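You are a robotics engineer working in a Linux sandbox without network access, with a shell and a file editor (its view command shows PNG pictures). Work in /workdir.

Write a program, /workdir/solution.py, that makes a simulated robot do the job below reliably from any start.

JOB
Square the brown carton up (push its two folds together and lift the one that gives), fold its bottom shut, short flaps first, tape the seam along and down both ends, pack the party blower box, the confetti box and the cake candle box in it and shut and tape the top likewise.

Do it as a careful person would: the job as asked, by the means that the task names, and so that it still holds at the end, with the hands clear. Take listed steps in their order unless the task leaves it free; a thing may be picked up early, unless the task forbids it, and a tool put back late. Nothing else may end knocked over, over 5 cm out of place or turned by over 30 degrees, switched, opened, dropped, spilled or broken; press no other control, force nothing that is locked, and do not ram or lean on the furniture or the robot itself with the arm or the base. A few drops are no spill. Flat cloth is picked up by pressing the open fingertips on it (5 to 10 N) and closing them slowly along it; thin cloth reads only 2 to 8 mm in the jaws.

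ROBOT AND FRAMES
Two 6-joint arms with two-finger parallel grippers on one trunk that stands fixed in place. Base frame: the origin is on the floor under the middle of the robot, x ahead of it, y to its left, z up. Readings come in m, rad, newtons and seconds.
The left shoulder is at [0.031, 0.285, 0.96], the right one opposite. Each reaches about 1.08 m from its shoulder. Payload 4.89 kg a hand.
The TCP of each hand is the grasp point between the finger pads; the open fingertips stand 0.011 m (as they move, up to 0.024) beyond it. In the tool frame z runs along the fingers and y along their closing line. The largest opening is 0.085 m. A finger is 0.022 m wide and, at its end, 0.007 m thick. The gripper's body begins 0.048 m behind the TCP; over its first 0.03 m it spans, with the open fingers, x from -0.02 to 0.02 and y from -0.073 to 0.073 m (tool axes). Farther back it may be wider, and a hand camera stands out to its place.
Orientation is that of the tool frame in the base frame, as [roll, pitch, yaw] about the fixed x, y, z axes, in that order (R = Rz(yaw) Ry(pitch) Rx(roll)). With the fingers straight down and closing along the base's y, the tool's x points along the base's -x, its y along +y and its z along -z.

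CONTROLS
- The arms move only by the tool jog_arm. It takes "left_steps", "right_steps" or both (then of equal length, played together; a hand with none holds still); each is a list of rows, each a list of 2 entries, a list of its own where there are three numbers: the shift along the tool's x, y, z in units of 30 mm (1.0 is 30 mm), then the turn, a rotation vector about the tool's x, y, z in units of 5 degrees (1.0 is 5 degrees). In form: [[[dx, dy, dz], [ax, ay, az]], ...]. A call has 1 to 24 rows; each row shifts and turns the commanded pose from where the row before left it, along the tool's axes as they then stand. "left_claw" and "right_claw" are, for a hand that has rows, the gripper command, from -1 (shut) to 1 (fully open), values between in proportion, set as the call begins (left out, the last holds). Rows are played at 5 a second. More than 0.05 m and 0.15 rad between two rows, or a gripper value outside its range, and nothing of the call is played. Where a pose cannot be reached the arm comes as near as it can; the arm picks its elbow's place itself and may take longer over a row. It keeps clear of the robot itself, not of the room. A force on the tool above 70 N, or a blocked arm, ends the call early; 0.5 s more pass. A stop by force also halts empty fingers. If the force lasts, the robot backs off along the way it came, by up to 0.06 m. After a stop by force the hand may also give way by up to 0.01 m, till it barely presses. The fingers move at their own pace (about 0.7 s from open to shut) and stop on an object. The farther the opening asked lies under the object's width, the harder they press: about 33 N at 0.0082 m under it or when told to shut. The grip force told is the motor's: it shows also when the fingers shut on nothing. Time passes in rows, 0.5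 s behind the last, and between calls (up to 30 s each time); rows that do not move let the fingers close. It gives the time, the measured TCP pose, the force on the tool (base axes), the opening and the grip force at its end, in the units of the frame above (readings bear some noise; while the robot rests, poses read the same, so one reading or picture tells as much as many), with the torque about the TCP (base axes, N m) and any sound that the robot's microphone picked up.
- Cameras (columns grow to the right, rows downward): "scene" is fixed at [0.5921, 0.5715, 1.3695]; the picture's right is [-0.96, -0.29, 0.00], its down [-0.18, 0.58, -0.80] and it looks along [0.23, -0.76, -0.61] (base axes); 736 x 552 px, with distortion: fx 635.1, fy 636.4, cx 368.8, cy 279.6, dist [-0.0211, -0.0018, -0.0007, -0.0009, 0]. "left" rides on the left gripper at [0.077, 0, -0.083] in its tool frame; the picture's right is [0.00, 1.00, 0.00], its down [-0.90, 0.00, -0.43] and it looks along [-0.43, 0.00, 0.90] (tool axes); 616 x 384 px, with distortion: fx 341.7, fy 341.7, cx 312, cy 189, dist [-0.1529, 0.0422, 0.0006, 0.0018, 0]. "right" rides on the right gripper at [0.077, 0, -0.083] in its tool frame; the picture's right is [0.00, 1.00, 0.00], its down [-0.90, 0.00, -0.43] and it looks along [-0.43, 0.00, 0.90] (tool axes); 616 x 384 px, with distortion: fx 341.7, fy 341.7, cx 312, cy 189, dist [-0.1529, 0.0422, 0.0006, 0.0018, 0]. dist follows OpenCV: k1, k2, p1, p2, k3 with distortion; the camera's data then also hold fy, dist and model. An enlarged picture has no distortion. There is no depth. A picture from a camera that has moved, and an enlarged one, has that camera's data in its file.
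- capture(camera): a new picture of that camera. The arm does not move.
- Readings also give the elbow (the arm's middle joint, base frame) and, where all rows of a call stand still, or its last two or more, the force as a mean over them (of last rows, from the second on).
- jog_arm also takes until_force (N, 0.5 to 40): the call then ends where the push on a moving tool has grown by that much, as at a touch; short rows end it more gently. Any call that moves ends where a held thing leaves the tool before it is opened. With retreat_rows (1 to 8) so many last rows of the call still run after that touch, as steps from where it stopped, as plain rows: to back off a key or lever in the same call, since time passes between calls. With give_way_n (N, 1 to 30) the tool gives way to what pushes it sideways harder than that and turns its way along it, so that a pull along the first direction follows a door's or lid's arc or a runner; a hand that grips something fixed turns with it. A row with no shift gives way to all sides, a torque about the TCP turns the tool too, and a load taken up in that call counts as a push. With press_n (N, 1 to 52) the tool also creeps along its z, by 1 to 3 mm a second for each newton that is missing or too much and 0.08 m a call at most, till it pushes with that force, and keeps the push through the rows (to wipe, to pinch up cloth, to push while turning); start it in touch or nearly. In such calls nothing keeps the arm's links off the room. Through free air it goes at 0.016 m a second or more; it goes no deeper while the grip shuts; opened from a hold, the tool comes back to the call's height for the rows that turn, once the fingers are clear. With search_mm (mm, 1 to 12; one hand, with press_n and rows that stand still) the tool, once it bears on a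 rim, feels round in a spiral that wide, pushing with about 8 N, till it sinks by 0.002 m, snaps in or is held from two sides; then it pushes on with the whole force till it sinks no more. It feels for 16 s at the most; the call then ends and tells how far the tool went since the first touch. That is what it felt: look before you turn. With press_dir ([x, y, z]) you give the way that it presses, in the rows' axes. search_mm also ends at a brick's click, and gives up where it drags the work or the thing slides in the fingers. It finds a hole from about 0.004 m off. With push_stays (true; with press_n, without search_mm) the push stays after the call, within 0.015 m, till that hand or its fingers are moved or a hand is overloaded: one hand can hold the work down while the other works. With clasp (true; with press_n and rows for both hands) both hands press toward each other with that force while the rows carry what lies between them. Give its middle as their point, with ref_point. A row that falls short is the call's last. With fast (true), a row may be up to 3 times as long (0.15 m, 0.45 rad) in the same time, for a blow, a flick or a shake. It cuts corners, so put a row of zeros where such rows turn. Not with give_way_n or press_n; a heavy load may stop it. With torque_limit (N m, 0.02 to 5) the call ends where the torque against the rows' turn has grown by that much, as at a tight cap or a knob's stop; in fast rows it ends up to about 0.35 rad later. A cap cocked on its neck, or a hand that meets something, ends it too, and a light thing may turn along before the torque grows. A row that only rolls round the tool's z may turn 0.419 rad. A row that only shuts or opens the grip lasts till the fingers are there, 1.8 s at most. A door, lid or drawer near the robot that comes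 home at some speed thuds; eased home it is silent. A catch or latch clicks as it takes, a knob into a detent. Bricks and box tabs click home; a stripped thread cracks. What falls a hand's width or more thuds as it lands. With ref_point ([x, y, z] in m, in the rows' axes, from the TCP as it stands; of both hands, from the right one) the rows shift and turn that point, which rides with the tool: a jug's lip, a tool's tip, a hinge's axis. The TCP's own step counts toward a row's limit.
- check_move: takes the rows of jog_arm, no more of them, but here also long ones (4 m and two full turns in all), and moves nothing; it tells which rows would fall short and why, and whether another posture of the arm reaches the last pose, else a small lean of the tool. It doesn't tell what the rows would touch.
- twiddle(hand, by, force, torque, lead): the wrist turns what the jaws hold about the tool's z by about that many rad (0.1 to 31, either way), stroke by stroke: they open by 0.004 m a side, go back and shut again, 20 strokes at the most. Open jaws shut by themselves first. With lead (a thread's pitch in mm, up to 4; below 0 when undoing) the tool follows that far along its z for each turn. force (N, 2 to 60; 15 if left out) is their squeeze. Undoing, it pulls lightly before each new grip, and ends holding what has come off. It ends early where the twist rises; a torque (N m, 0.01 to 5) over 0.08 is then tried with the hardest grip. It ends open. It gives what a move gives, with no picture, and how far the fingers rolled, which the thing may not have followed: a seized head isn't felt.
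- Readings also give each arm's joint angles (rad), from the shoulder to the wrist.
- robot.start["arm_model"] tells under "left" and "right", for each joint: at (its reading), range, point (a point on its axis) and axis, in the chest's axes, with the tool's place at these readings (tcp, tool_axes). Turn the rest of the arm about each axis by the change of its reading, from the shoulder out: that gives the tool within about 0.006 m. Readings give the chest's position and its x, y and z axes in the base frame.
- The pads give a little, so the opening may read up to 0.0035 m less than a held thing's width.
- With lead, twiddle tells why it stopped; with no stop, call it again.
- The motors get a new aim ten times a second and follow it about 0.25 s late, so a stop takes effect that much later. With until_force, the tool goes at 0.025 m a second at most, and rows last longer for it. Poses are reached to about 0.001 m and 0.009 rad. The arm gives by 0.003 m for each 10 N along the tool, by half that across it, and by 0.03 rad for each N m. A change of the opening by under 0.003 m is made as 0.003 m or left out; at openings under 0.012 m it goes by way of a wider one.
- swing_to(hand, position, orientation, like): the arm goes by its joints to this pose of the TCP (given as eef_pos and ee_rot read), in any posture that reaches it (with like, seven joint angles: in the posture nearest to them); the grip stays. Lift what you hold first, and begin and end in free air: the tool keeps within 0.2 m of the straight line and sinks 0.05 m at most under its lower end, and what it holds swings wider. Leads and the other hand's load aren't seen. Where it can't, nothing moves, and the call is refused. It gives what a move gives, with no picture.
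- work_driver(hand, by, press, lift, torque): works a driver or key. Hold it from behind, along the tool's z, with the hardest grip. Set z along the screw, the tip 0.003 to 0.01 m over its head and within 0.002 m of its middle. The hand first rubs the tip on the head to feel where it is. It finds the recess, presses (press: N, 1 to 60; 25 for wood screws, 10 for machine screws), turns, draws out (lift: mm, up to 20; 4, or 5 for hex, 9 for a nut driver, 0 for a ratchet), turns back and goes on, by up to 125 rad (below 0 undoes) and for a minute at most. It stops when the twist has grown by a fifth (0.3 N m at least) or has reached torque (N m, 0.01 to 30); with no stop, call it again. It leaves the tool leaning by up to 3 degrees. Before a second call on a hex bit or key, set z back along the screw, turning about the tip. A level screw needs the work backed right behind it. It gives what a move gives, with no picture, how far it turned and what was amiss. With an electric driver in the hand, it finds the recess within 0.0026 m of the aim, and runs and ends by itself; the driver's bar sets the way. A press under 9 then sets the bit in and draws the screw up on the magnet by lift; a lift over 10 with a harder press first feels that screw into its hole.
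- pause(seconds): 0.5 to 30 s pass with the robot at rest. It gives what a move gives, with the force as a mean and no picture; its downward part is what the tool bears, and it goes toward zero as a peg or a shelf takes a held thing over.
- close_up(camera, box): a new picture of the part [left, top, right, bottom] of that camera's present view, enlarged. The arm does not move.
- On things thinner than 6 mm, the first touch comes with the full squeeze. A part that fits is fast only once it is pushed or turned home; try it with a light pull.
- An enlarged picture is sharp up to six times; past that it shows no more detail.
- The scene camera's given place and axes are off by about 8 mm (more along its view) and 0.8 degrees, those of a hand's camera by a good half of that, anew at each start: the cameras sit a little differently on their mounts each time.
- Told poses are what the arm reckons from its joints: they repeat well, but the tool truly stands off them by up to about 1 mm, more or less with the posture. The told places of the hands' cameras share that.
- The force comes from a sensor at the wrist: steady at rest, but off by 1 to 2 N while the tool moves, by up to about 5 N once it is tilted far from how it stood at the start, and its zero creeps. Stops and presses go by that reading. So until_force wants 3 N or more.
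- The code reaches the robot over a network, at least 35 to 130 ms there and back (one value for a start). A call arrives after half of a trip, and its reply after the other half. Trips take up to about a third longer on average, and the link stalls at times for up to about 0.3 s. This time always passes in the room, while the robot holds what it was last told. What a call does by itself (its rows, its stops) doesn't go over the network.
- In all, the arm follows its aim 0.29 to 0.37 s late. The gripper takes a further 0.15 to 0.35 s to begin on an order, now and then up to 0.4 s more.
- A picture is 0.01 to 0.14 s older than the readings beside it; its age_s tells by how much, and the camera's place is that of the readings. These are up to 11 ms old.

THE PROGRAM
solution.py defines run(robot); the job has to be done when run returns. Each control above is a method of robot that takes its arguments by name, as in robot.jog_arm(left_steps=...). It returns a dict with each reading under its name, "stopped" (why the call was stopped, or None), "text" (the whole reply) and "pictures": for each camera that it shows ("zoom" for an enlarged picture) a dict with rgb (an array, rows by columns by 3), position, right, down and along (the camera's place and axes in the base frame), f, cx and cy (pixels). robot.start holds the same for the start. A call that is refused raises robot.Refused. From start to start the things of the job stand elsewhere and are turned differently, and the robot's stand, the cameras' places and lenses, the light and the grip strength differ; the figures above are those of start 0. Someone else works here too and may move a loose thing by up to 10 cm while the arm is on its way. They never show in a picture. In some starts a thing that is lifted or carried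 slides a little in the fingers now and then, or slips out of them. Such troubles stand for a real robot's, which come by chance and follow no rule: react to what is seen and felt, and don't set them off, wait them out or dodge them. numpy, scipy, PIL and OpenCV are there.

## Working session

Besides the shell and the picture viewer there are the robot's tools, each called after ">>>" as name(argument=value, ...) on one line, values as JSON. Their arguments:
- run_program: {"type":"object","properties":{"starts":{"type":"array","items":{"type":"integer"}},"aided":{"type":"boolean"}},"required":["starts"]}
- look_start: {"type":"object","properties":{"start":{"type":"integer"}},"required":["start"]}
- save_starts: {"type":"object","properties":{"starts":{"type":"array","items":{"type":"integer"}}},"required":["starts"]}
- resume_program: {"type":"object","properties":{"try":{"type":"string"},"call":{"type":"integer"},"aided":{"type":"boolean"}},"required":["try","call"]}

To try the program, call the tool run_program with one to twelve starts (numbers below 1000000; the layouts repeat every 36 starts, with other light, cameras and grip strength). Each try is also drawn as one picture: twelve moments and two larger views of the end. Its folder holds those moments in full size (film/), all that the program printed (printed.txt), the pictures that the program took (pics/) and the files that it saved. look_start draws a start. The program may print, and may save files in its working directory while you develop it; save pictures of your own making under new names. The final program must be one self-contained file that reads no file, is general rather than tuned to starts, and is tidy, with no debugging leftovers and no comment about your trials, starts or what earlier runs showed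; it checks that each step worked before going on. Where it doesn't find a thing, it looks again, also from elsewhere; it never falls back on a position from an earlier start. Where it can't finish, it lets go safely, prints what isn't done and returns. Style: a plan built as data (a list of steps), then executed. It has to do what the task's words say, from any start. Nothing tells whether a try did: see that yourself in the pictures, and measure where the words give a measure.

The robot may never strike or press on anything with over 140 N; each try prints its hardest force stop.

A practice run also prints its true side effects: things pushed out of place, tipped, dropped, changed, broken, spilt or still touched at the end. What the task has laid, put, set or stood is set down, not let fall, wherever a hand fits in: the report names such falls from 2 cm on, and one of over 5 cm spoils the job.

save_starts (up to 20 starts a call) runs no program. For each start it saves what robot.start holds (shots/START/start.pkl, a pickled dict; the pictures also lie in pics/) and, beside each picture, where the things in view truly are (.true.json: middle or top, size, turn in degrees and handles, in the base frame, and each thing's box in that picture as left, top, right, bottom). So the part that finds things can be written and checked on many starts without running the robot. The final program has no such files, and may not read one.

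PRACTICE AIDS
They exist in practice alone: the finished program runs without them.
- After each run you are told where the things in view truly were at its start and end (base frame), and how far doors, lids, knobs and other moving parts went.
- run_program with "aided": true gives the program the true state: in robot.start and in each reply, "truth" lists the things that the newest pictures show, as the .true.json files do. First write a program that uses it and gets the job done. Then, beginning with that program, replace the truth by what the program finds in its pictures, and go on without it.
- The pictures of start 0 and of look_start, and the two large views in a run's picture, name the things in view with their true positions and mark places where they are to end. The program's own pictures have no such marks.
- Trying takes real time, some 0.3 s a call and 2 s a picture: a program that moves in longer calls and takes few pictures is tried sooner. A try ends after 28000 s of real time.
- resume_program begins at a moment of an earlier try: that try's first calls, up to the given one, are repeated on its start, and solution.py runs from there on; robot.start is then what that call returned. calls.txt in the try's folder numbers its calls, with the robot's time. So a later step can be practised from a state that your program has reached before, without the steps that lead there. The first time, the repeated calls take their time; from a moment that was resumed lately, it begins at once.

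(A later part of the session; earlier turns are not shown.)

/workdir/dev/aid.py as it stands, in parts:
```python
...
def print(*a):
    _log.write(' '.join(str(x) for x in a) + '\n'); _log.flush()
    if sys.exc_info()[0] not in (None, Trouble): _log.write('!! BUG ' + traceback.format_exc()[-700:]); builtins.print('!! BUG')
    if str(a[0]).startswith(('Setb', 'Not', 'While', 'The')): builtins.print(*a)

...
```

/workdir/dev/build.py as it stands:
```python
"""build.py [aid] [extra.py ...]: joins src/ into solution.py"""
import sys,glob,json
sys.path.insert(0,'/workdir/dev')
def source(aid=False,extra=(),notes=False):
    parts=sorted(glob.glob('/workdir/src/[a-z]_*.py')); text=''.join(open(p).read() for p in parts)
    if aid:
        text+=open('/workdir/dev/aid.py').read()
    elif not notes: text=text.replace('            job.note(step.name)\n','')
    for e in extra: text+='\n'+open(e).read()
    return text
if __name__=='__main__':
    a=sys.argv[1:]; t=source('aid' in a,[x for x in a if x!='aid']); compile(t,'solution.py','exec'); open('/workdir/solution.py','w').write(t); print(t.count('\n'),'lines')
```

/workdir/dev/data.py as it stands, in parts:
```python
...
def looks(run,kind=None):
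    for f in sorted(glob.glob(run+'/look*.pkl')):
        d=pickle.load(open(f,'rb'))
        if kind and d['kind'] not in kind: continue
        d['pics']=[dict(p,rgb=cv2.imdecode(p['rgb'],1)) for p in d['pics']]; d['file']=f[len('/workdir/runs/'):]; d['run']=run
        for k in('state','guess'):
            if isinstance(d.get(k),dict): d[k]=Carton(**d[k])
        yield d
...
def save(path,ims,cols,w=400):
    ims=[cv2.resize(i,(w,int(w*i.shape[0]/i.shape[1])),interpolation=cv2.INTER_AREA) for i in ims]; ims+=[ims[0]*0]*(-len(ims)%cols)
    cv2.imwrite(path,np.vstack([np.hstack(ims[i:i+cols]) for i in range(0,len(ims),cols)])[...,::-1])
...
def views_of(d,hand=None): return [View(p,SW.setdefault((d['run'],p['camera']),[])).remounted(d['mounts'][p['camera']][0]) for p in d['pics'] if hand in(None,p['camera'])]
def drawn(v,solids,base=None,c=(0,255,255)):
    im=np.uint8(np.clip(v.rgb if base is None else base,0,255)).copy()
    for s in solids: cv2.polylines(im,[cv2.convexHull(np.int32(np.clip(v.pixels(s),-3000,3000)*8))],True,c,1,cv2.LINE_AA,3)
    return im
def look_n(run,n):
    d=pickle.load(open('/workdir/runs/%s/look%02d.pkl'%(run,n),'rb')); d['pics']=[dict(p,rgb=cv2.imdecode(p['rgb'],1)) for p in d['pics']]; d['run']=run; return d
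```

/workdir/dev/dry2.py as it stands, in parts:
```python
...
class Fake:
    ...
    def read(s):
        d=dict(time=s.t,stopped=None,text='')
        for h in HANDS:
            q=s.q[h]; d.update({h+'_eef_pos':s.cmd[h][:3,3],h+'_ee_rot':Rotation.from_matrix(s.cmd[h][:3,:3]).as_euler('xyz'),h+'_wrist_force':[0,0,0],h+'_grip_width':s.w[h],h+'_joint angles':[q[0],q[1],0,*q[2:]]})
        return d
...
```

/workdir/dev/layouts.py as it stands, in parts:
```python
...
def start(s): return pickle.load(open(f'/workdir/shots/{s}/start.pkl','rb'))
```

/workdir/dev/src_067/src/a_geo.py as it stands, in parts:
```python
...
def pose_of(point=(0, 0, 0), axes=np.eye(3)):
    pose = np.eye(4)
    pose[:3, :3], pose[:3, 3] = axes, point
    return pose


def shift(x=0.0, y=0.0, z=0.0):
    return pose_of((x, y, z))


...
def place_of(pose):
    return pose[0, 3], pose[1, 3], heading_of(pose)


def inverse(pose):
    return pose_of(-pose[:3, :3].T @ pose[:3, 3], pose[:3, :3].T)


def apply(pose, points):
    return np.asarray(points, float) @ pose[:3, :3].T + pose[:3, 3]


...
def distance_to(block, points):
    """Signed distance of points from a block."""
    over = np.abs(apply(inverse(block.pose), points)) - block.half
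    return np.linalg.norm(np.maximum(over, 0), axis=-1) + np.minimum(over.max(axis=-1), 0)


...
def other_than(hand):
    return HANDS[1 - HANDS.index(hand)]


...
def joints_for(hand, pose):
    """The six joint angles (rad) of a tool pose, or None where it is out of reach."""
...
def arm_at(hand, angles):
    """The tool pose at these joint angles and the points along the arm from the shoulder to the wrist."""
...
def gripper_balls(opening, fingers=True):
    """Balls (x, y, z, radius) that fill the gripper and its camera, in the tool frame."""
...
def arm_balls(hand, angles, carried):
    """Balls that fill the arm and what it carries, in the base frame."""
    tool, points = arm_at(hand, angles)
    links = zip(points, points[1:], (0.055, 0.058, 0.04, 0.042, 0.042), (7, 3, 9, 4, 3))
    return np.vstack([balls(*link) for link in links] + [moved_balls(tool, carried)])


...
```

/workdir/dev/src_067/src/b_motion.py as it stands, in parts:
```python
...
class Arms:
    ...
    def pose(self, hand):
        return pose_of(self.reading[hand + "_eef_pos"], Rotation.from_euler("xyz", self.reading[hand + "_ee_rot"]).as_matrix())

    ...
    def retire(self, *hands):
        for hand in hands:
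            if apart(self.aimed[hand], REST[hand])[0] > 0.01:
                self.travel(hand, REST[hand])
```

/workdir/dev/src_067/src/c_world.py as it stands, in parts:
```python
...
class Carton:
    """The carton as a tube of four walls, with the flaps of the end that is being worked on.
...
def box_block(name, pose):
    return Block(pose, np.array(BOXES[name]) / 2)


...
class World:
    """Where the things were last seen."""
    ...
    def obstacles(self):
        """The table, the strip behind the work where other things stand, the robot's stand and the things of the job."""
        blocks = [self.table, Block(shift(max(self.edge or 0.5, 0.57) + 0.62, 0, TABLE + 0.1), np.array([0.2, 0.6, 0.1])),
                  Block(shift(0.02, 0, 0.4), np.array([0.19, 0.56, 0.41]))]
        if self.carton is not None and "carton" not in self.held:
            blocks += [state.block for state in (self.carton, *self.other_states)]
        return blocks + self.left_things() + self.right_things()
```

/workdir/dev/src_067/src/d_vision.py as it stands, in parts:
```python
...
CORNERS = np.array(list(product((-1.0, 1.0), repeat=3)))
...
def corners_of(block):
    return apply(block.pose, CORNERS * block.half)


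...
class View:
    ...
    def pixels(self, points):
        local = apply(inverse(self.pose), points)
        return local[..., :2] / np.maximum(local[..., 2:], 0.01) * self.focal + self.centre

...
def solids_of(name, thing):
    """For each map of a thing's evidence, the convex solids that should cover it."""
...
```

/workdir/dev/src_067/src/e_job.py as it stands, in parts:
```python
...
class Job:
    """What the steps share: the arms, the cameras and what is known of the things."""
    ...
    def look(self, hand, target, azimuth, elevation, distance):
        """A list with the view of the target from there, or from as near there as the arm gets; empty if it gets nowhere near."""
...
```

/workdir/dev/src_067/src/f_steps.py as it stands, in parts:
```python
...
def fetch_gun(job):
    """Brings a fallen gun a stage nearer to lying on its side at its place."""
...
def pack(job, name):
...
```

```bash
cd /workdir && grep -h -A1 "pick_box" runs/067_*/log.txt | grep approach | awk '{print $4,$5,$6,$7,$8,$9,$10,$11,$12,$13,$14,$15,$16,$17}' | cut -c1-90 | head -80; cat dev/data.py
```

```text
r [ 0.8 -0.5 2.7] [-1. -1. -0.] 0.0807 stopped in row 3 (right
l [-0.2 -0.4 0.5] [ 1. 0. -0.] 0.0706     
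r [ 0.1 -0. 1. ] [-0. -0. 0.] 0.0803    
r [ 0.1 -1. 0.7] [ 1. -1. -0.] 0.0800    
r [1. 0.6 1.4] [2. 2. 0.] 0.0803      
r [1. 1.3 1.7] [3. 2. 0.] 0.0803      
r [-0.4 0. 0.6] [ 1. -0. 0.] 0.0800     
r [-0.1 -0.3 0. ] [ 0. -0. -0.] 0.0805    
l [ 0.8 -0.1 0.2] [ 1. 0. -0.] 0.0800 stopped in row 3
r [-0.7 -0.2 1. ] [ 1. -0. 0.] 0.0805    
l [-0.7 0.3 0. ] [-1. -1. -0.] 0.0803     
r [-0.2 -0.3 1.1] [0. 0. 0.] 0.0803      
l [-0.6 0.9 0.5] [-1. 0. -0.] 0.0800      
r [ 0.6 -0.5 0.7] [ 1. -1. -0.] 0.0803    
r [ 0.3 -0.2 0.8] [-0. -1. -0.] 0.0800     
r [-0.6 1.2 -0.1] [-2. 1. -0.] 0.0803      
l [-0.7 0.4 -0.3] [-1. -1. -0.] 0.0803      
r [ 0.7 -0.3 0.6] [-0. -1. -0.] 0.0800     
l [0.4 0.1 1.7] [ 1. -0. -0.] 0.0809 stopped in row 3 (left
l [-0.1 0.2 0. ] [-0. -0. -0.] 0.0804     
r [ 0.3 -0.2 0.4] [0. 0. 0.] 0.0804     
l [ 0.2 -0.2 -0.2] [-0. -1. 0.] 0.0804     
r [ 0.3 -0.9 0.7] [-1. -1. 0.] 0.0804     
r [ 0.7 -0.2 -1.3] [ 1. -0. -0.] 0.0708    
r [ 1. 0.2 -0.3] [-1. -1. -0.] 0.0800     
l [ 0.1 0.1 -0.1] [0. 0. 0.] 0.0800     
r [ 0.6 -0. 0.2] [ 0. -1. 0.] 0.0804    
l [-0. -0.1 -0.6] [-0. -0. 0.] 0.0808      
r [1.4 0.1 0.6] [-2. -1. -0.] 0.0804      
r [-0.3 0.2 0.1] [ 0. -0. -0.] 0.0799     
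r [-0.4 -0. 0.1] [0. 0. 0.] 0.0707      
r [-0.3 0. 0. ] [-0. -0. -0.] 0.0705     
r [ 0.2 0.3 -0.2] [-0. -1. 0.] 0.0705     
r [0.1 0.2 0.1] [ 0. 0. -0.] 0.0705     
r [-0.5 0.5 0.1] [-1. 0. -0.] 0.0699      
r [0.3 0.8 0.4] [ 1. 1. -0.] 0.0705     
r [0.9 1.1 0.7] [ 1. 1. -0.] 0.0705     
r [-1.2 0.2 1.1] [-0. 1. -0.] 0.0705      
l [-0.7 -0.2 0.4] [-1. 0. -0.] 0.0800      
r [0.4 0. 1.7] [-0. -1. -0.] 0.0800      
r [-0.1 0.9 0.6] [-1. 0. -0.] 0.0800      
l [-0.8 -0.6 0.3] [-1. 0. -0.] 0.0803      
r [0.4 0.2 1.5] [-0. -1. -0.] 0.0803      
r [0.2 0.7 1. ] [ 0. -1. -0.] 0.0803    
r [ 0.7 -0.3 -0.4] [ 1. 1. -0.] 0.0800    
r [ 0.7 -0.8 0.8] [ 1. -1. -0.] 0.0803    
r [ 0.7 -0.3 0.8] [ 0. -1. -0.] 0.0803    
l [0.2 0.1 0.5] [ 0. -0. -0.] 0.0671     
r [ 0.4 -0.2 1.3] [-1. -1. -0.] 0.0803     
r [ 0.5 -0.5 0.8] [ 0. -1. -0.] 0.0803    
r [0.8 0.3 0.2] [-0. 1. -0.] 0.0803      
r [0.4 0.2 0.7] [-0. -1. 0.] 0.0809      
r [-0.2 0.2 0.2] [-0. 0. -0.] 0.0803      
r [0.6 0.2 0.7] [ 0. -1. -0.] 0.0800     
r [-0.6 0.3 1. ] [-0. -0. -0.] 0.0803     
r [0.7 0.4 0.9] [-1. -1. -0.] 0.0809      
"""loading of saved looks"""
import sys,glob,pickle,os,json,time
sys.path.insert(0,'/workdir/dev')
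from build import source
exec(compile(source(),'solution','exec'))
A=open('/workdir/dev/aid.py').read(); exec(A[A.index('def true_carton'):A.index('RESUME = None')])
np.set_printoptions(precision=3,suppress=True,linewidth=200)
def looks(run,kind=None):
    for f in sorted(glob.glob(run+'/look*.pkl')):
        d=pickle.load(open(f,'rb'))
        if kind and d['kind'] not in kind: continue
        d['pics']=[dict(p,rgb=cv2.imdecode(p['rgb'],1)) for p in d['pics']]; d['file']=f[len('/workdir/runs/'):]; d['run']=run
        for k in('state','guess'):
            if isinstance(d.get(k),dict): d[k]=Carton(**d[k])
        yield d
RUNS=sorted(glob.glob('/workdir/runs/050_*')+['/workdir/runs/049_start15','/workdir/runs/049_start9','/workdir/runs/044_start4','/workdir/runs/044_start34','/workdir/runs/044_start29','/workdir/runs/044_start7'])
def save(path,ims,cols,w=400):
    ims=[cv2.resize(i,(w,int(w*i.shape[0]/i.shape[1])),interpolation=cv2.INTER_AREA) for i in ims]; ims+=[ims[0]*0]*(-len(ims)%cols)
    cv2.imwrite(path,np.vstack([np.hstack(ims[i:i+cols]) for i in range(0,len(ims),cols)])[...,::-1])
SW={}
def views_of(d,hand=None): return [View(p,SW.setdefault((d['run'],p['camera']),[])).remounted(d['mounts'][p['camera']][0]) for p in d['pics'] if hand in(None,p['camera'])]
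def drawn(v,solids,base=None,c=(0,255,255)):
    im=np.uint8(np.clip(v.rgb if base is None else base,0,255)).copy()
    for s in solids: cv2.polylines(im,[cv2.convexHull(np.int32(np.clip(v.pixels(s),-3000,3000)*8))],True,c,1,cv2.LINE_AA,3)
    return im
def look_n(run,n):
    d=pickle.load(open('/workdir/runs/%s/look%02d.pkl'%(run,n),'rb')); d['pics']=[dict(p,rgb=cv2.imdecode(p['rgb'],1)) for p in d['pics']]; d['run']=run; return d
```

```bash
cd /workdir && grep -c "pack.*met something" runs/0[56]*/log.txt | grep -v ":0"; ls runs | cut -c1-3 | uniq -c | tail -15; for r in 061 062 063 064; do grep -h -c "take the .* box" runs/${r}_*/log.txt | paste -sd+ | bc; done; grep -n "stopped in row 3" runs/067_start1080/printed.txt | head; cat > /tmp/l1.py <<'EOF'
exec(open('/workdir/dev/data.py').read())
ims=[]
for run,step in (('067_start1080','party'),('067_start1082','cake'),('067_start1084','party')):
    d=next(d for d in looks('/workdir/runs/'+run,('box',)) if step in d['step']); hand,n=d['args']; v=views_of(d)[0]
    a=d['arms']; P=pose_of(a[hand+'_eef_pos'],Rotation.from_euler('xyz',a[hand+'_ee_rot']).as_matrix()); b=d['after']['boxes'][n]
    print(run,d['file'],hand,(inverse(b)@P).round(3), a[hand+'_joint angles'],a[hand+'_wrist_force'])
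    ims.append(drawn(v,[corners_of(box_block(n,b))]))
save('/workdir/v/a.png',ims,3,w=600)
EOF
python3 /tmp/l1.py
```

```text
runs/051_start132/log.txt:1
runs/052_start1016/log.txt:1
runs/057_start1036/log.txt:1
runs/059_start1037/log.txt:1
runs/060_start1044/log.txt:1
runs/060_start1046/log.txt:5
runs/060_start1055/log.txt:4
runs/060_start1058/log.txt:8
runs/060_start1068/log.txt:8
runs/060_start1071/log.txt:8
runs/064_start1045/log.txt:1
runs/067_start1080/log.txt:1
runs/067_start1082/log.txt:1
runs/067_start1084/log.txt:1
      1 053
      1 054
      1 055
      1 056
     12 057
     12 058
     12 059
     10 060
      1 061
      1 062
      1 063
     12 064
      1 065
      1 066
     12 067
067_start1080 067_start1080/look28.pkl right [[ 0.981 -0.005  0.195 -0.001]
 [-0.004 -1.    -0.004  0.001]
 [ 0.195  0.004 -0.981  0.12 ]
 [ 0.     0.     0.     1.   ]] [0.473, 1.084, 0.0, 0.614, 1.878, 1.649, -2.744] [0.7, -0.5, 1.0]
067_start1082 067_start1082/look25.pkl left [[-1.     0.002  0.002  0.018]
 [ 0.002  1.    -0.     0.001]
 [-0.002 -0.    -1.     0.116]
 [ 0.     0.     0.     1.   ]] [0.07, 0.831, 0.0, 1.066, 1.901, 1.571, 0.096] [-0.5, 0.6, -0.1]
067_start1084 067_start1084/look19.pkl left [[ 1.    -0.015 -0.    -0.022]
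 [-0.015 -1.    -0.002 -0.001]
 [-0.     0.002 -1.     0.121]
 [ 0.     0.     0.     1.   ]] [0.12, 0.801, 0.0, 1.091, 1.892, 1.573, -0.073] [-0.4, -0.2, 0.2]bash: bc: command not found
bash: bc: command not found
bash: bc: command not found
bash: bc: command not found
```

View /workdir/v/a.png

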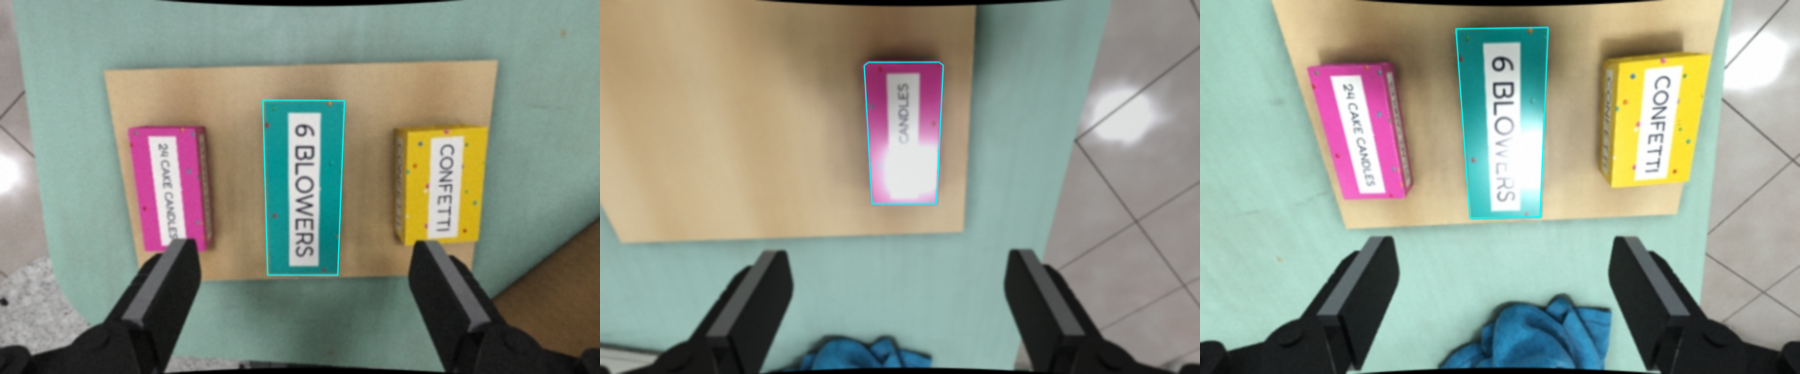

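```bash
cd /workdir && cat > /tmp/l2.py <<'EOF'
exec(open('/workdir/dev/data.py').read())
for run,k,n in (('067_start1080',28,'party blower box'),('067_start1082',25,'cake candle box'),('067_start1084',19,'party blower box')):
    for j in (k,k+1):
        t=look_n(run,j)['truth'][n]; print(run,j,t['centre'],t['yaw'],t['tilt'])
EOF
python3 /tmp/l2.py; cat > /tmp/l3.py <<'EOF'
exec(open('/workdir/dev/data.py').read())
ims=[]
D=list(looks('/workdir/runs/067_start1086',('survey','gun')))
k=[i for i,d in enumerate(D) if d['kind']=='survey'][1]
for d in D[k:k+2]:
    print(d['file'],d['kind'],len(d['pics']),d['truth'].get('red tape gun'),np.round(d['after']['gun'],3))
    for v in views_of(d,'right'): ims.append(drawn(v,solids_of('gun',d['after']['gun'])[0]))
print(len(ims)); save('/workdir/v/a.png',ims,3,w=600)
EOF
python3 /tmp/l3.py
```

```text
067_start1080 28 [0.815, 0.094, 0.768] -176.0 0
067_start1080 29 [0.798, 0.069, 0.768] -177.0 0
067_start1082 25 [0.815, 0.233, 0.763] -178.0 0
067_start1082 26 [0.819, 0.164, 0.763] 180.0 0
067_start1084 19 [0.798, 0.199, 0.768] -10.0 0
067_start1084 20 [0.813, 0.172, 0.768] -10.0 0
067_start1086/look12.pkl survey 7 {'name': 'red tape gun', 'centre': [1.009, -0.616, 0.789], 'size': [0.307, 0.125, 0.058], 'yaw': 120.0, 'tilt': 90, 'foot_top_z': [0.676, 0.903], 'handles': [[1.055, -0.697, 0.772]]} [[-0.461 -0.174 -0.87   0.959]
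 [ 0.814  0.308 -0.492 -0.529]
 [ 0.353 -0.935  0.     0.885]
 [ 0.     0.     0.     1.   ]]
067_start1086/look13.pkl gun 0 None [[-0.461 -0.174 -0.87   0.959]
 [ 0.814  0.308 -0.492 -0.529]
 [ 0.353 -0.935  0.     0.885]
 [ 0.     0.     0.     1.   ]]
4
```

View /workdir/v/a.png

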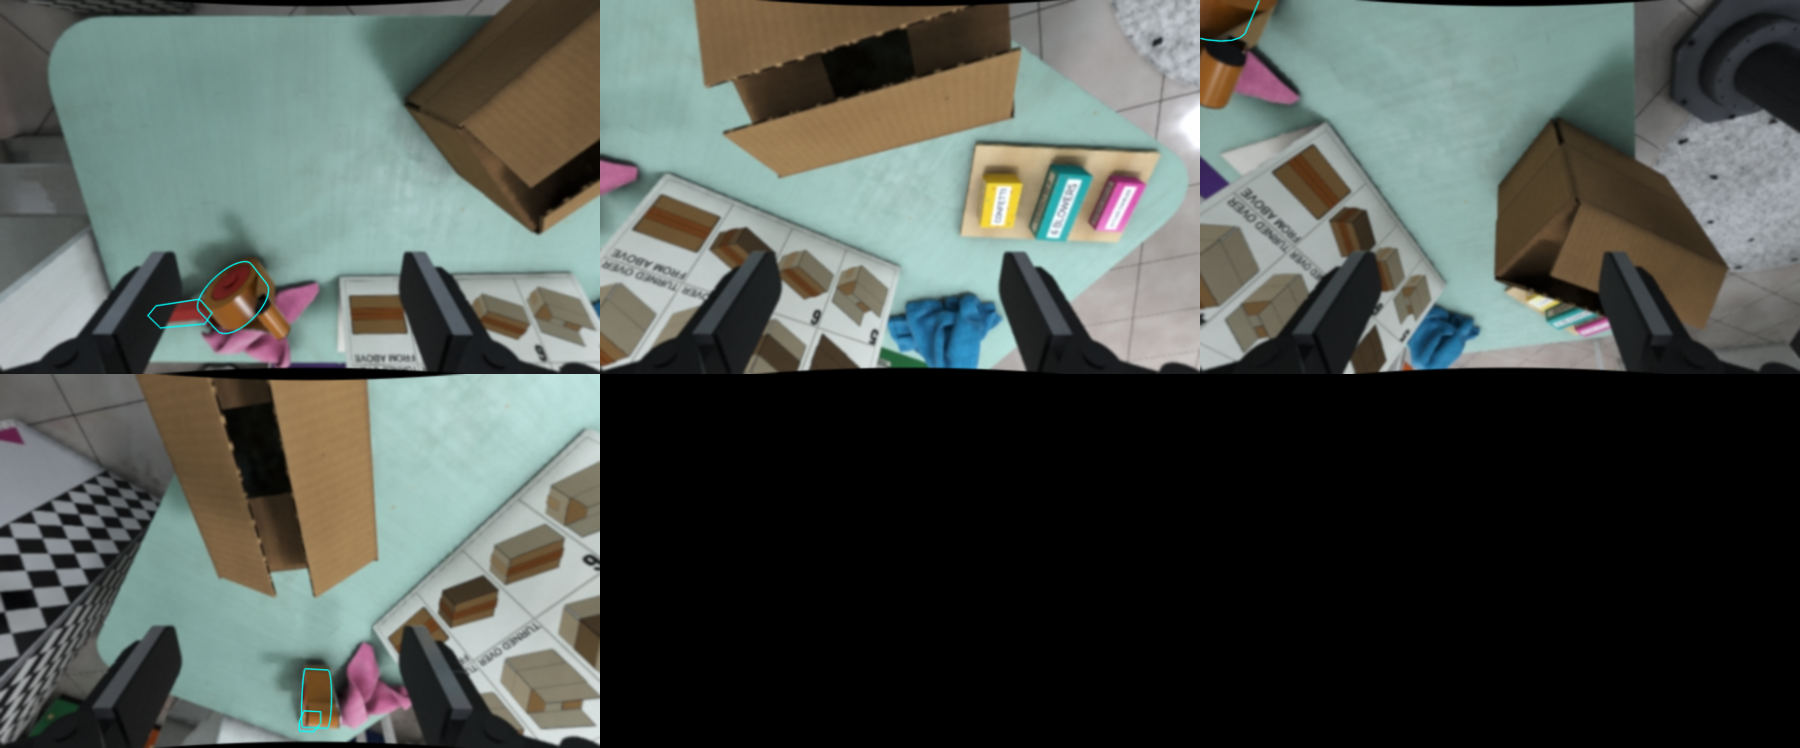

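```bash
cd /workdir && ls runs/067_start1081/film; cat > /tmp/l4.py <<'EOF'
exec(open('/workdir/dev/data.py').read())
from types import SimpleNamespace
d=list(looks('/workdir/runs/067_start1081',('gun',)))[-1]; w=World(); vars(w).update(d['after']); w.carton=Carton(**w.carton)
print(d['truth']['red tape gun'], np.round(place_of(w.gun_home),3))
job=SimpleNamespace(world=w)
def grip_gun(job,grip,in_gun,widths,height,place):
    for p in (grip,shift(z=height)@place@in_gun,place@in_gun):
        q=joints_for('right',p); print(p.round(2),q.round(2),'\n',arm_at('right',q)[1].round(3))
        B=arm_balls('right',q,gripper_balls(0.06,False)); print([(distance_to(b,B[:,:3])-B[:,3]).min().round(3) for b in w.obstacles()[:4]])
    print(np.round(place_of(place),2)); raise SystemExit
fetch_gun(job)
EOF
python3 /tmp/l4.py; python3 - <<'EOF'
from PIL import Image
import glob
f=sorted(glob.glob('/workdir/runs/067_start1081/film/*'))
im=Image.open('/workdir/runs/067_start1081/film.png'); print(im.size); w,h=im.size
im.crop((0,int(h*0.55),w,h)).save('/workdir/v/a.png')
EOF
```

```text
00_0s.png
01_31s.png
02_54s.png
03_83s.png
04_111s.png
05_142s.png
06_167s.png
07_212s.png
08_269s.png
09_339s.png
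10_401s.png
11_497s.png
{'name': 'red tape gun', 'centre': [0.714, -0.545, 0.767], 'size': [0.307, 0.125, 0.058], 'yaw': 44.0, 'tilt': 176, 'foot_top_z': [0.727, 0.808], 'handles': [[0.635, -0.597, 0.761]]} [ 0.917 -0.592 -5.625]
[[ 0.69  0.7   0.18  0.64]
 [ 0.68 -0.71  0.18 -0.59]
 [ 0.26  0.   -0.97  0.77]
 [ 0.    0.    0.    1.  ]] [-0.61  0.58  1.93  2.56  1.31  1.76] 
 [[ 0.136 -0.31   0.96 ]
 [ 0.328 -0.443  1.315]
 [ 0.252 -0.553  1.315]
 [ 0.441 -0.685  0.998]
 [ 0.518 -0.575  0.998]
 [ 0.6   -0.632  1.003]]
[np.float64(0.07), np.float64(0.297), np.float64(0.095), np.float64(0.184)]
[[ 0.94 -0.02  0.35  0.7 ]
 [-0.35 -0.22  0.91 -0.52]
 [ 0.06 -0.97 -0.22  0.9 ]
 [ 0.    0.    0.    1.  ]] [-0.73  0.69  1.56  1.25  0.42  2.03] 
 [[ 0.149 -0.32   0.96 ]
 [ 0.352 -0.5    1.287]
 [ 0.263 -0.6    1.287]
 [ 0.49  -0.802  1.04 ]
 [ 0.579 -0.702  1.04 ]
 [ 0.619 -0.738  0.955]]
[np.float64(0.104), np.float64(0.236), np.float64(0.095), np.float64(0.202)]
[[ 0.94 -0.02  0.35  0.7 ]
 [-0.35 -0.22  0.91 -0.52]
 [ 0.06 -0.97 -0.22  0.82]
 [ 0.    0.    0.    1.  ]] [-0.73  0.82  1.58  1.39  0.42  2.03] 
 [[ 0.149 -0.32   0.96 ]
 [ 0.382 -0.527  1.25 ]
 [ 0.293 -0.627  1.25 ]
 [ 0.49  -0.802  0.96 ]
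 [ 0.579 -0.702  0.96 ]
 [ 0.619 -0.738  0.875]]
[np.float64(0.024), np.float64(0.236), np.float64(0.095), np.float64(0.197)]
[ 0.92 -0.53 -5.63]
(1280, 1000)
```

View /workdir/v/a.png

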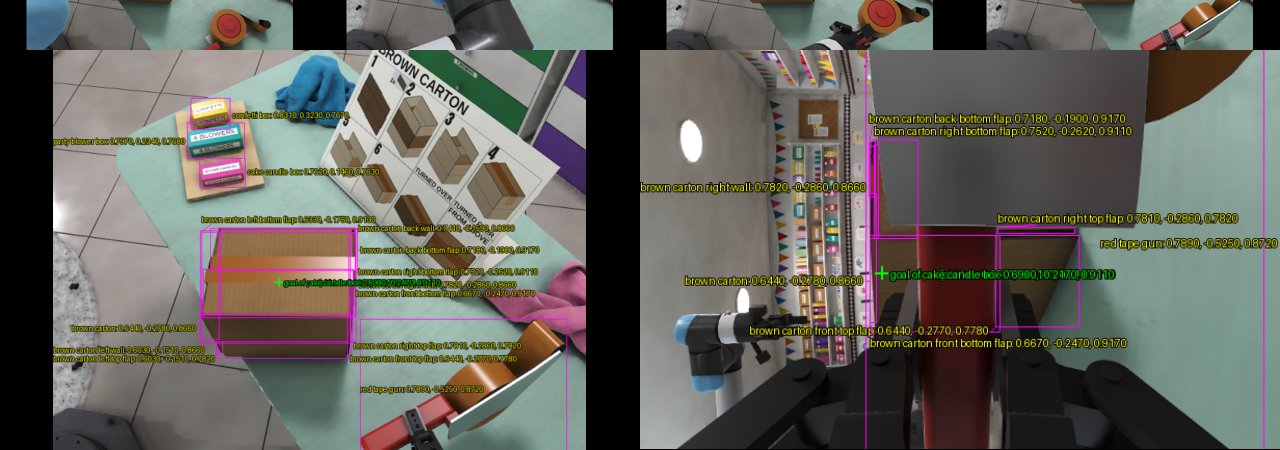

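```bash
cd /workdir && cat > /tmp/l5.py <<'EOF'
exec(open('/workdir/dev/data.py').read())
ims=[]
for r in sorted(glob.glob('/workdir/runs/067_*')):
    d=look_n(r.split('/')[-1],1); V=views_of(d,'right')
    v=V[0]; ims.append(drawn(v,[apply(shift(0.5,-0.8,z),CORNERS*0.004) for z in (0.74,0.85,0.95)]+[apply(shift(0.7,y,0.74),CORNERS*0.004) for y in (-0.7,-0.8,-0.9)]))
save('/workdir/v/a.png',ims,4,w=480)
EOF
python3 /tmp/l5.py
```

```text
(no output)
```

View /workdir/v/a.png

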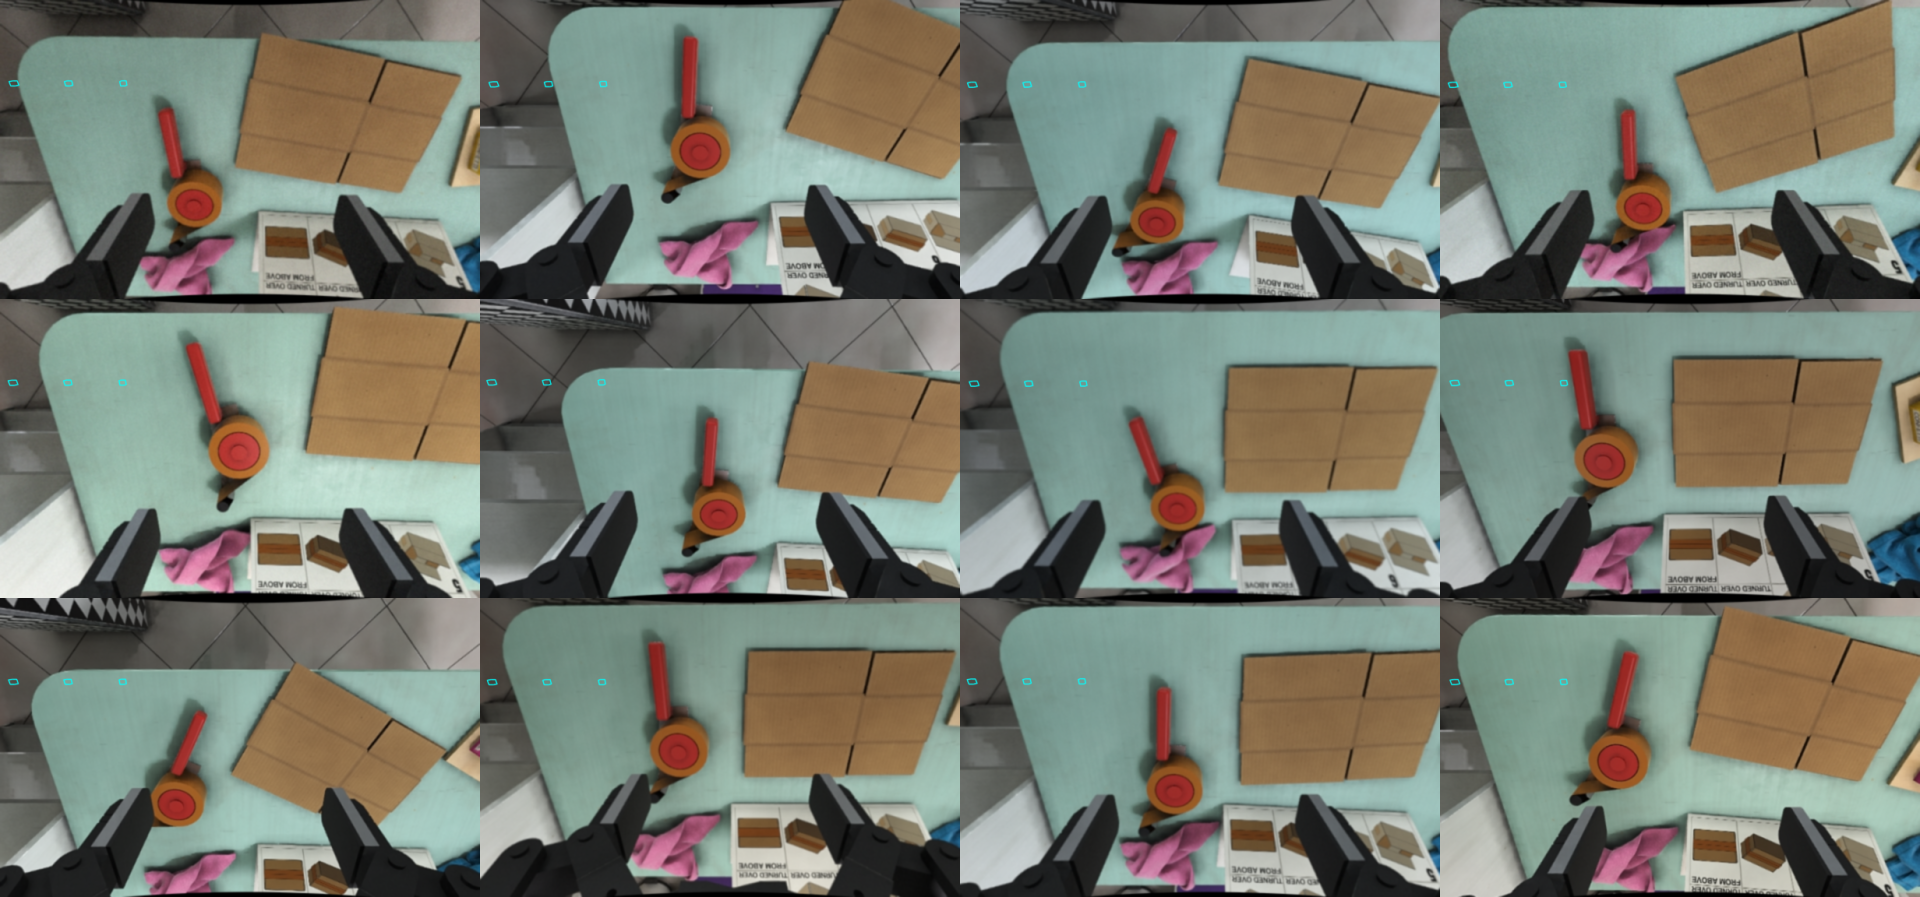

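```bash
cd /workdir && cat > /tmp/l6.py <<'EOF'
exec(open('/workdir/dev/data.py').read())
ims=[]
for r in ('067_start1081','067_start1085'):
    d=look_n(r,1); V=views_of(d,'right')
    for v in (V[0],V[3]):
        im=np.uint8(np.clip(v.rgb*1.3,0,255)); im=cv2.resize(im,None,fx=1.5,fy=1.5)
        for x in np.arange(0.2,0.61,0.1):
            for y in np.arange(-1.0,-0.69,0.1):
                p=v.pixels(np.array([x,y,0.93]))*1.5; cv2.circle(im,tuple(int(a) for a in p),2,(255,0,0),-1); cv2.putText(im,'%.1f,%.1f'%(x,y),tuple(int(a) for a in p),0,0.35,(255,255,0))
        ims.append(im); print(v.pose[:3,3])
save('/workdir/v/a.png',ims,2,w=924)
EOF
python3 /tmp/l6.py
```

```text
[ 0.631 -0.48   1.197]
[ 0.651 -0.144  1.163]
[ 0.633 -0.479  1.196]
[ 0.651 -0.144  1.164]
```

View /workdir/v/a.png

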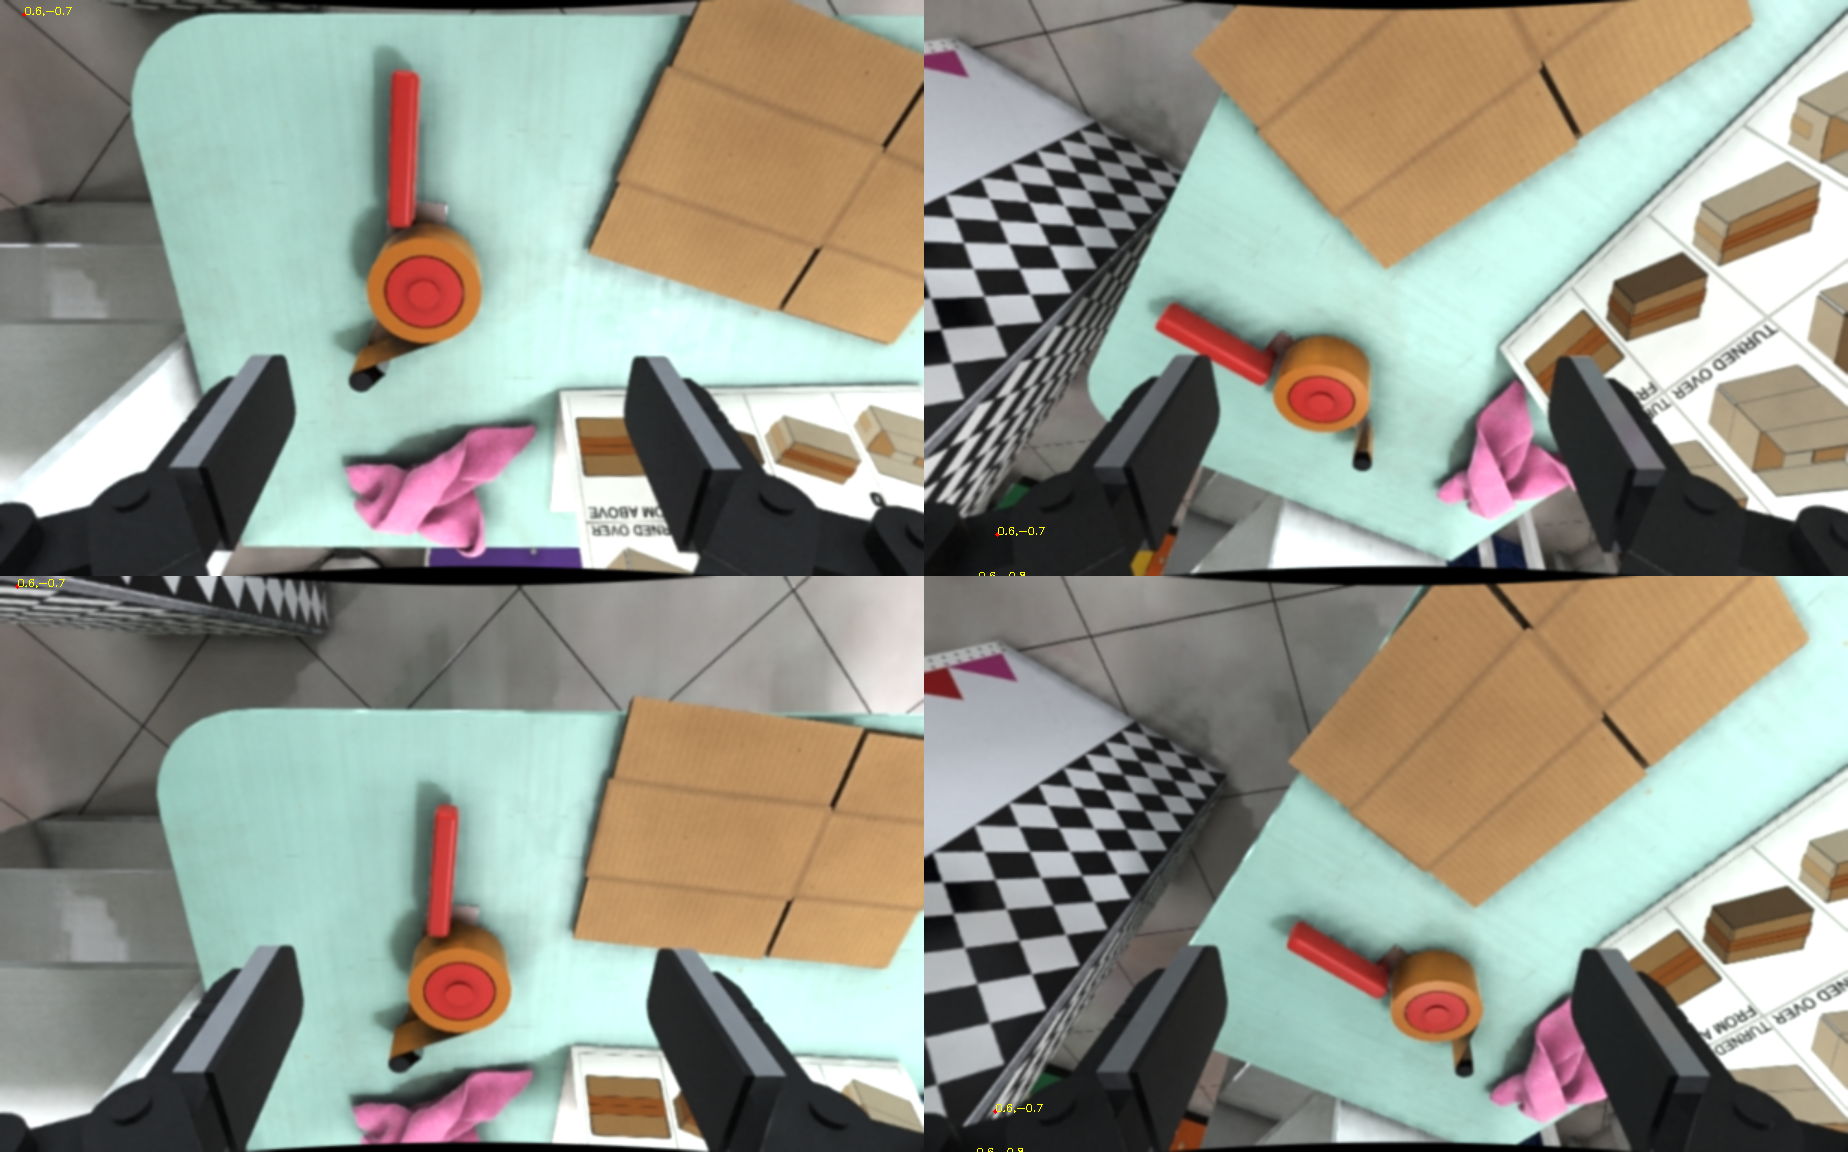

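```bash
cd /workdir && cat dev/layouts.py; cat > /tmp/l7.py <<'EOF'
exec(open('/workdir/dev/data.py').read())
from layouts import start
ims=[]
for S in (1,5,8,9):
    p=start(S)['pictures']['scene']; ims.append(p['rgb']); print(S,p['position'],p['along'])
save('/workdir/v/a.png',ims,2,w=900)
EOF
python3 /tmp/l7.py
```

```text
import json,pickle,numpy as np,cv2
def things(s):
    T={}
    for c in ['scene','left','right']:
        for t in json.load(open(f'/workdir/shots/{s}/pics/000_{c}.true.json'))['things']: T[t['name']]=t
    return T
def start(s): return pickle.load(open(f'/workdir/shots/{s}/start.pkl','rb'))
1 [0.303 0.507 1.512] [ 0.408 -0.609 -0.68 ]
5 [ 0.266 -1.124  1.953] [ 0.356  0.623 -0.697]
8 [ 0.636 -0.754  1.467] [ 0.317  0.564 -0.763]
9 [0.279 0.456 1.875] [ 0.343 -0.482 -0.806]
```

View /workdir/v/a.png

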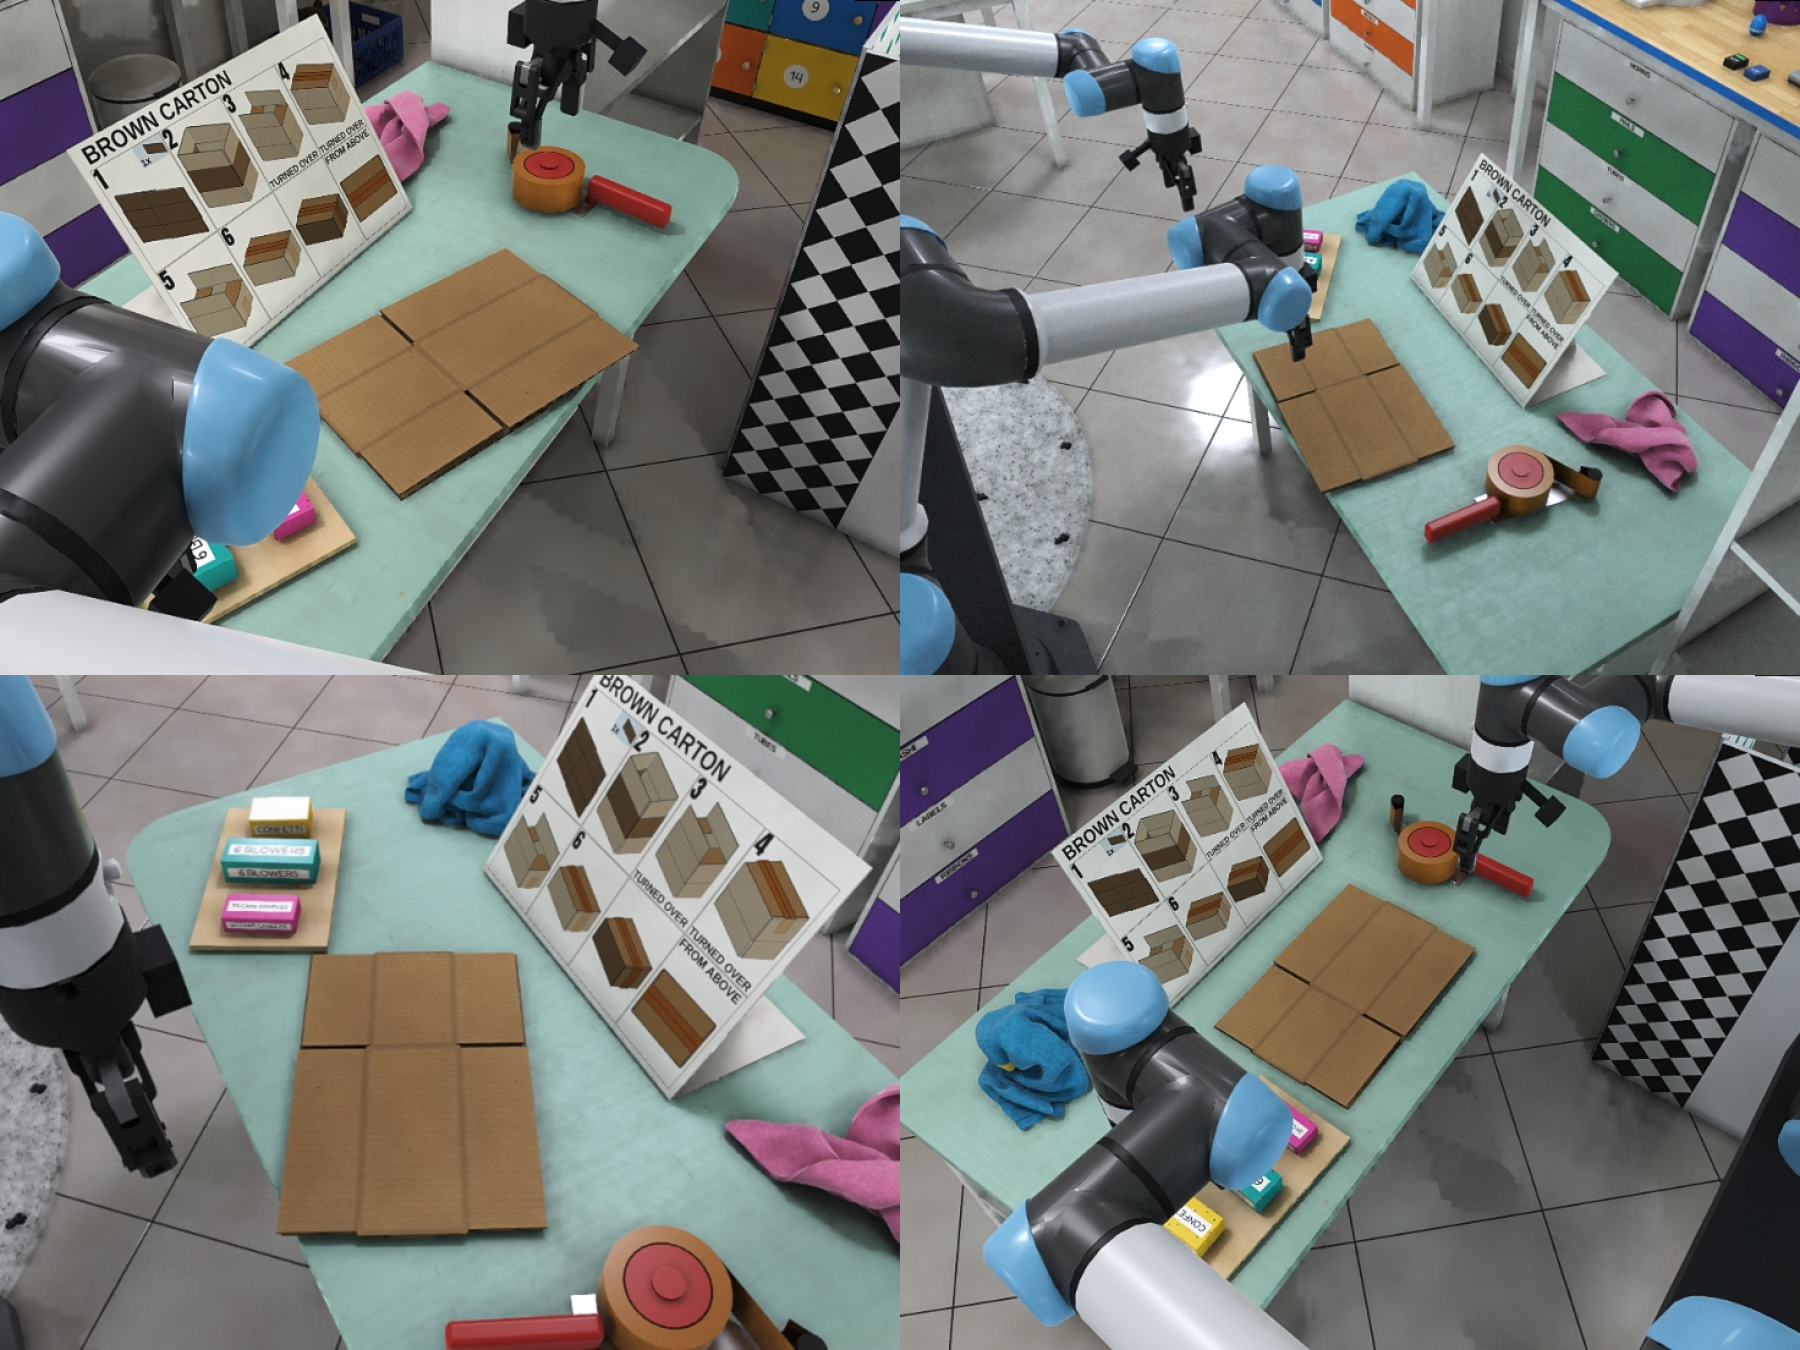

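```bash
cd /workdir && cat > /tmp/x_room.py <<'EOF'

def run(robot):
    import pickle
    job = Job(robot); job.step = 'x'; R = job.robot; out = []
    for hand, eye, target in (("right", (0.62, -0.35, 1.25), (0.35, -0.85, 0.9)), ("right", (0.5, -0.3, 1.15), (0.35, -0.85, 0.9)), ("right", (0.75, -0.45, 1.15), (0.35, -0.85, 0.9)),
                              ("right", (0.6, -0.35, 1.2), (0.9, -0.95, 0.9)), ("right", (0.8, -0.35, 1.2), (0.9, -0.95, 0.9)),
                              ("left", (0.6, 0.1, 1.2), (0.45, 0.8, 0.9)), ("left", (0.6, 0.1, 1.2), (0.95, 0.7, 0.9))):
        d = np.subtract(eye, target); job.arms.retire(other_than(hand)); k = len(R.pics)
        job.look(hand, target, np.degrees(np.arctan2(d[1], d[0])), np.degrees(np.arcsin(d[2] / np.linalg.norm(d))), np.linalg.norm(d))
        print(hand, len(R.pics) - k)
    pickle.dump(R.pics, open('room.pkl', 'wb'))
EOF
python3 dev/build.py aid /tmp/x_room.py
```

```text
2047 lines
```

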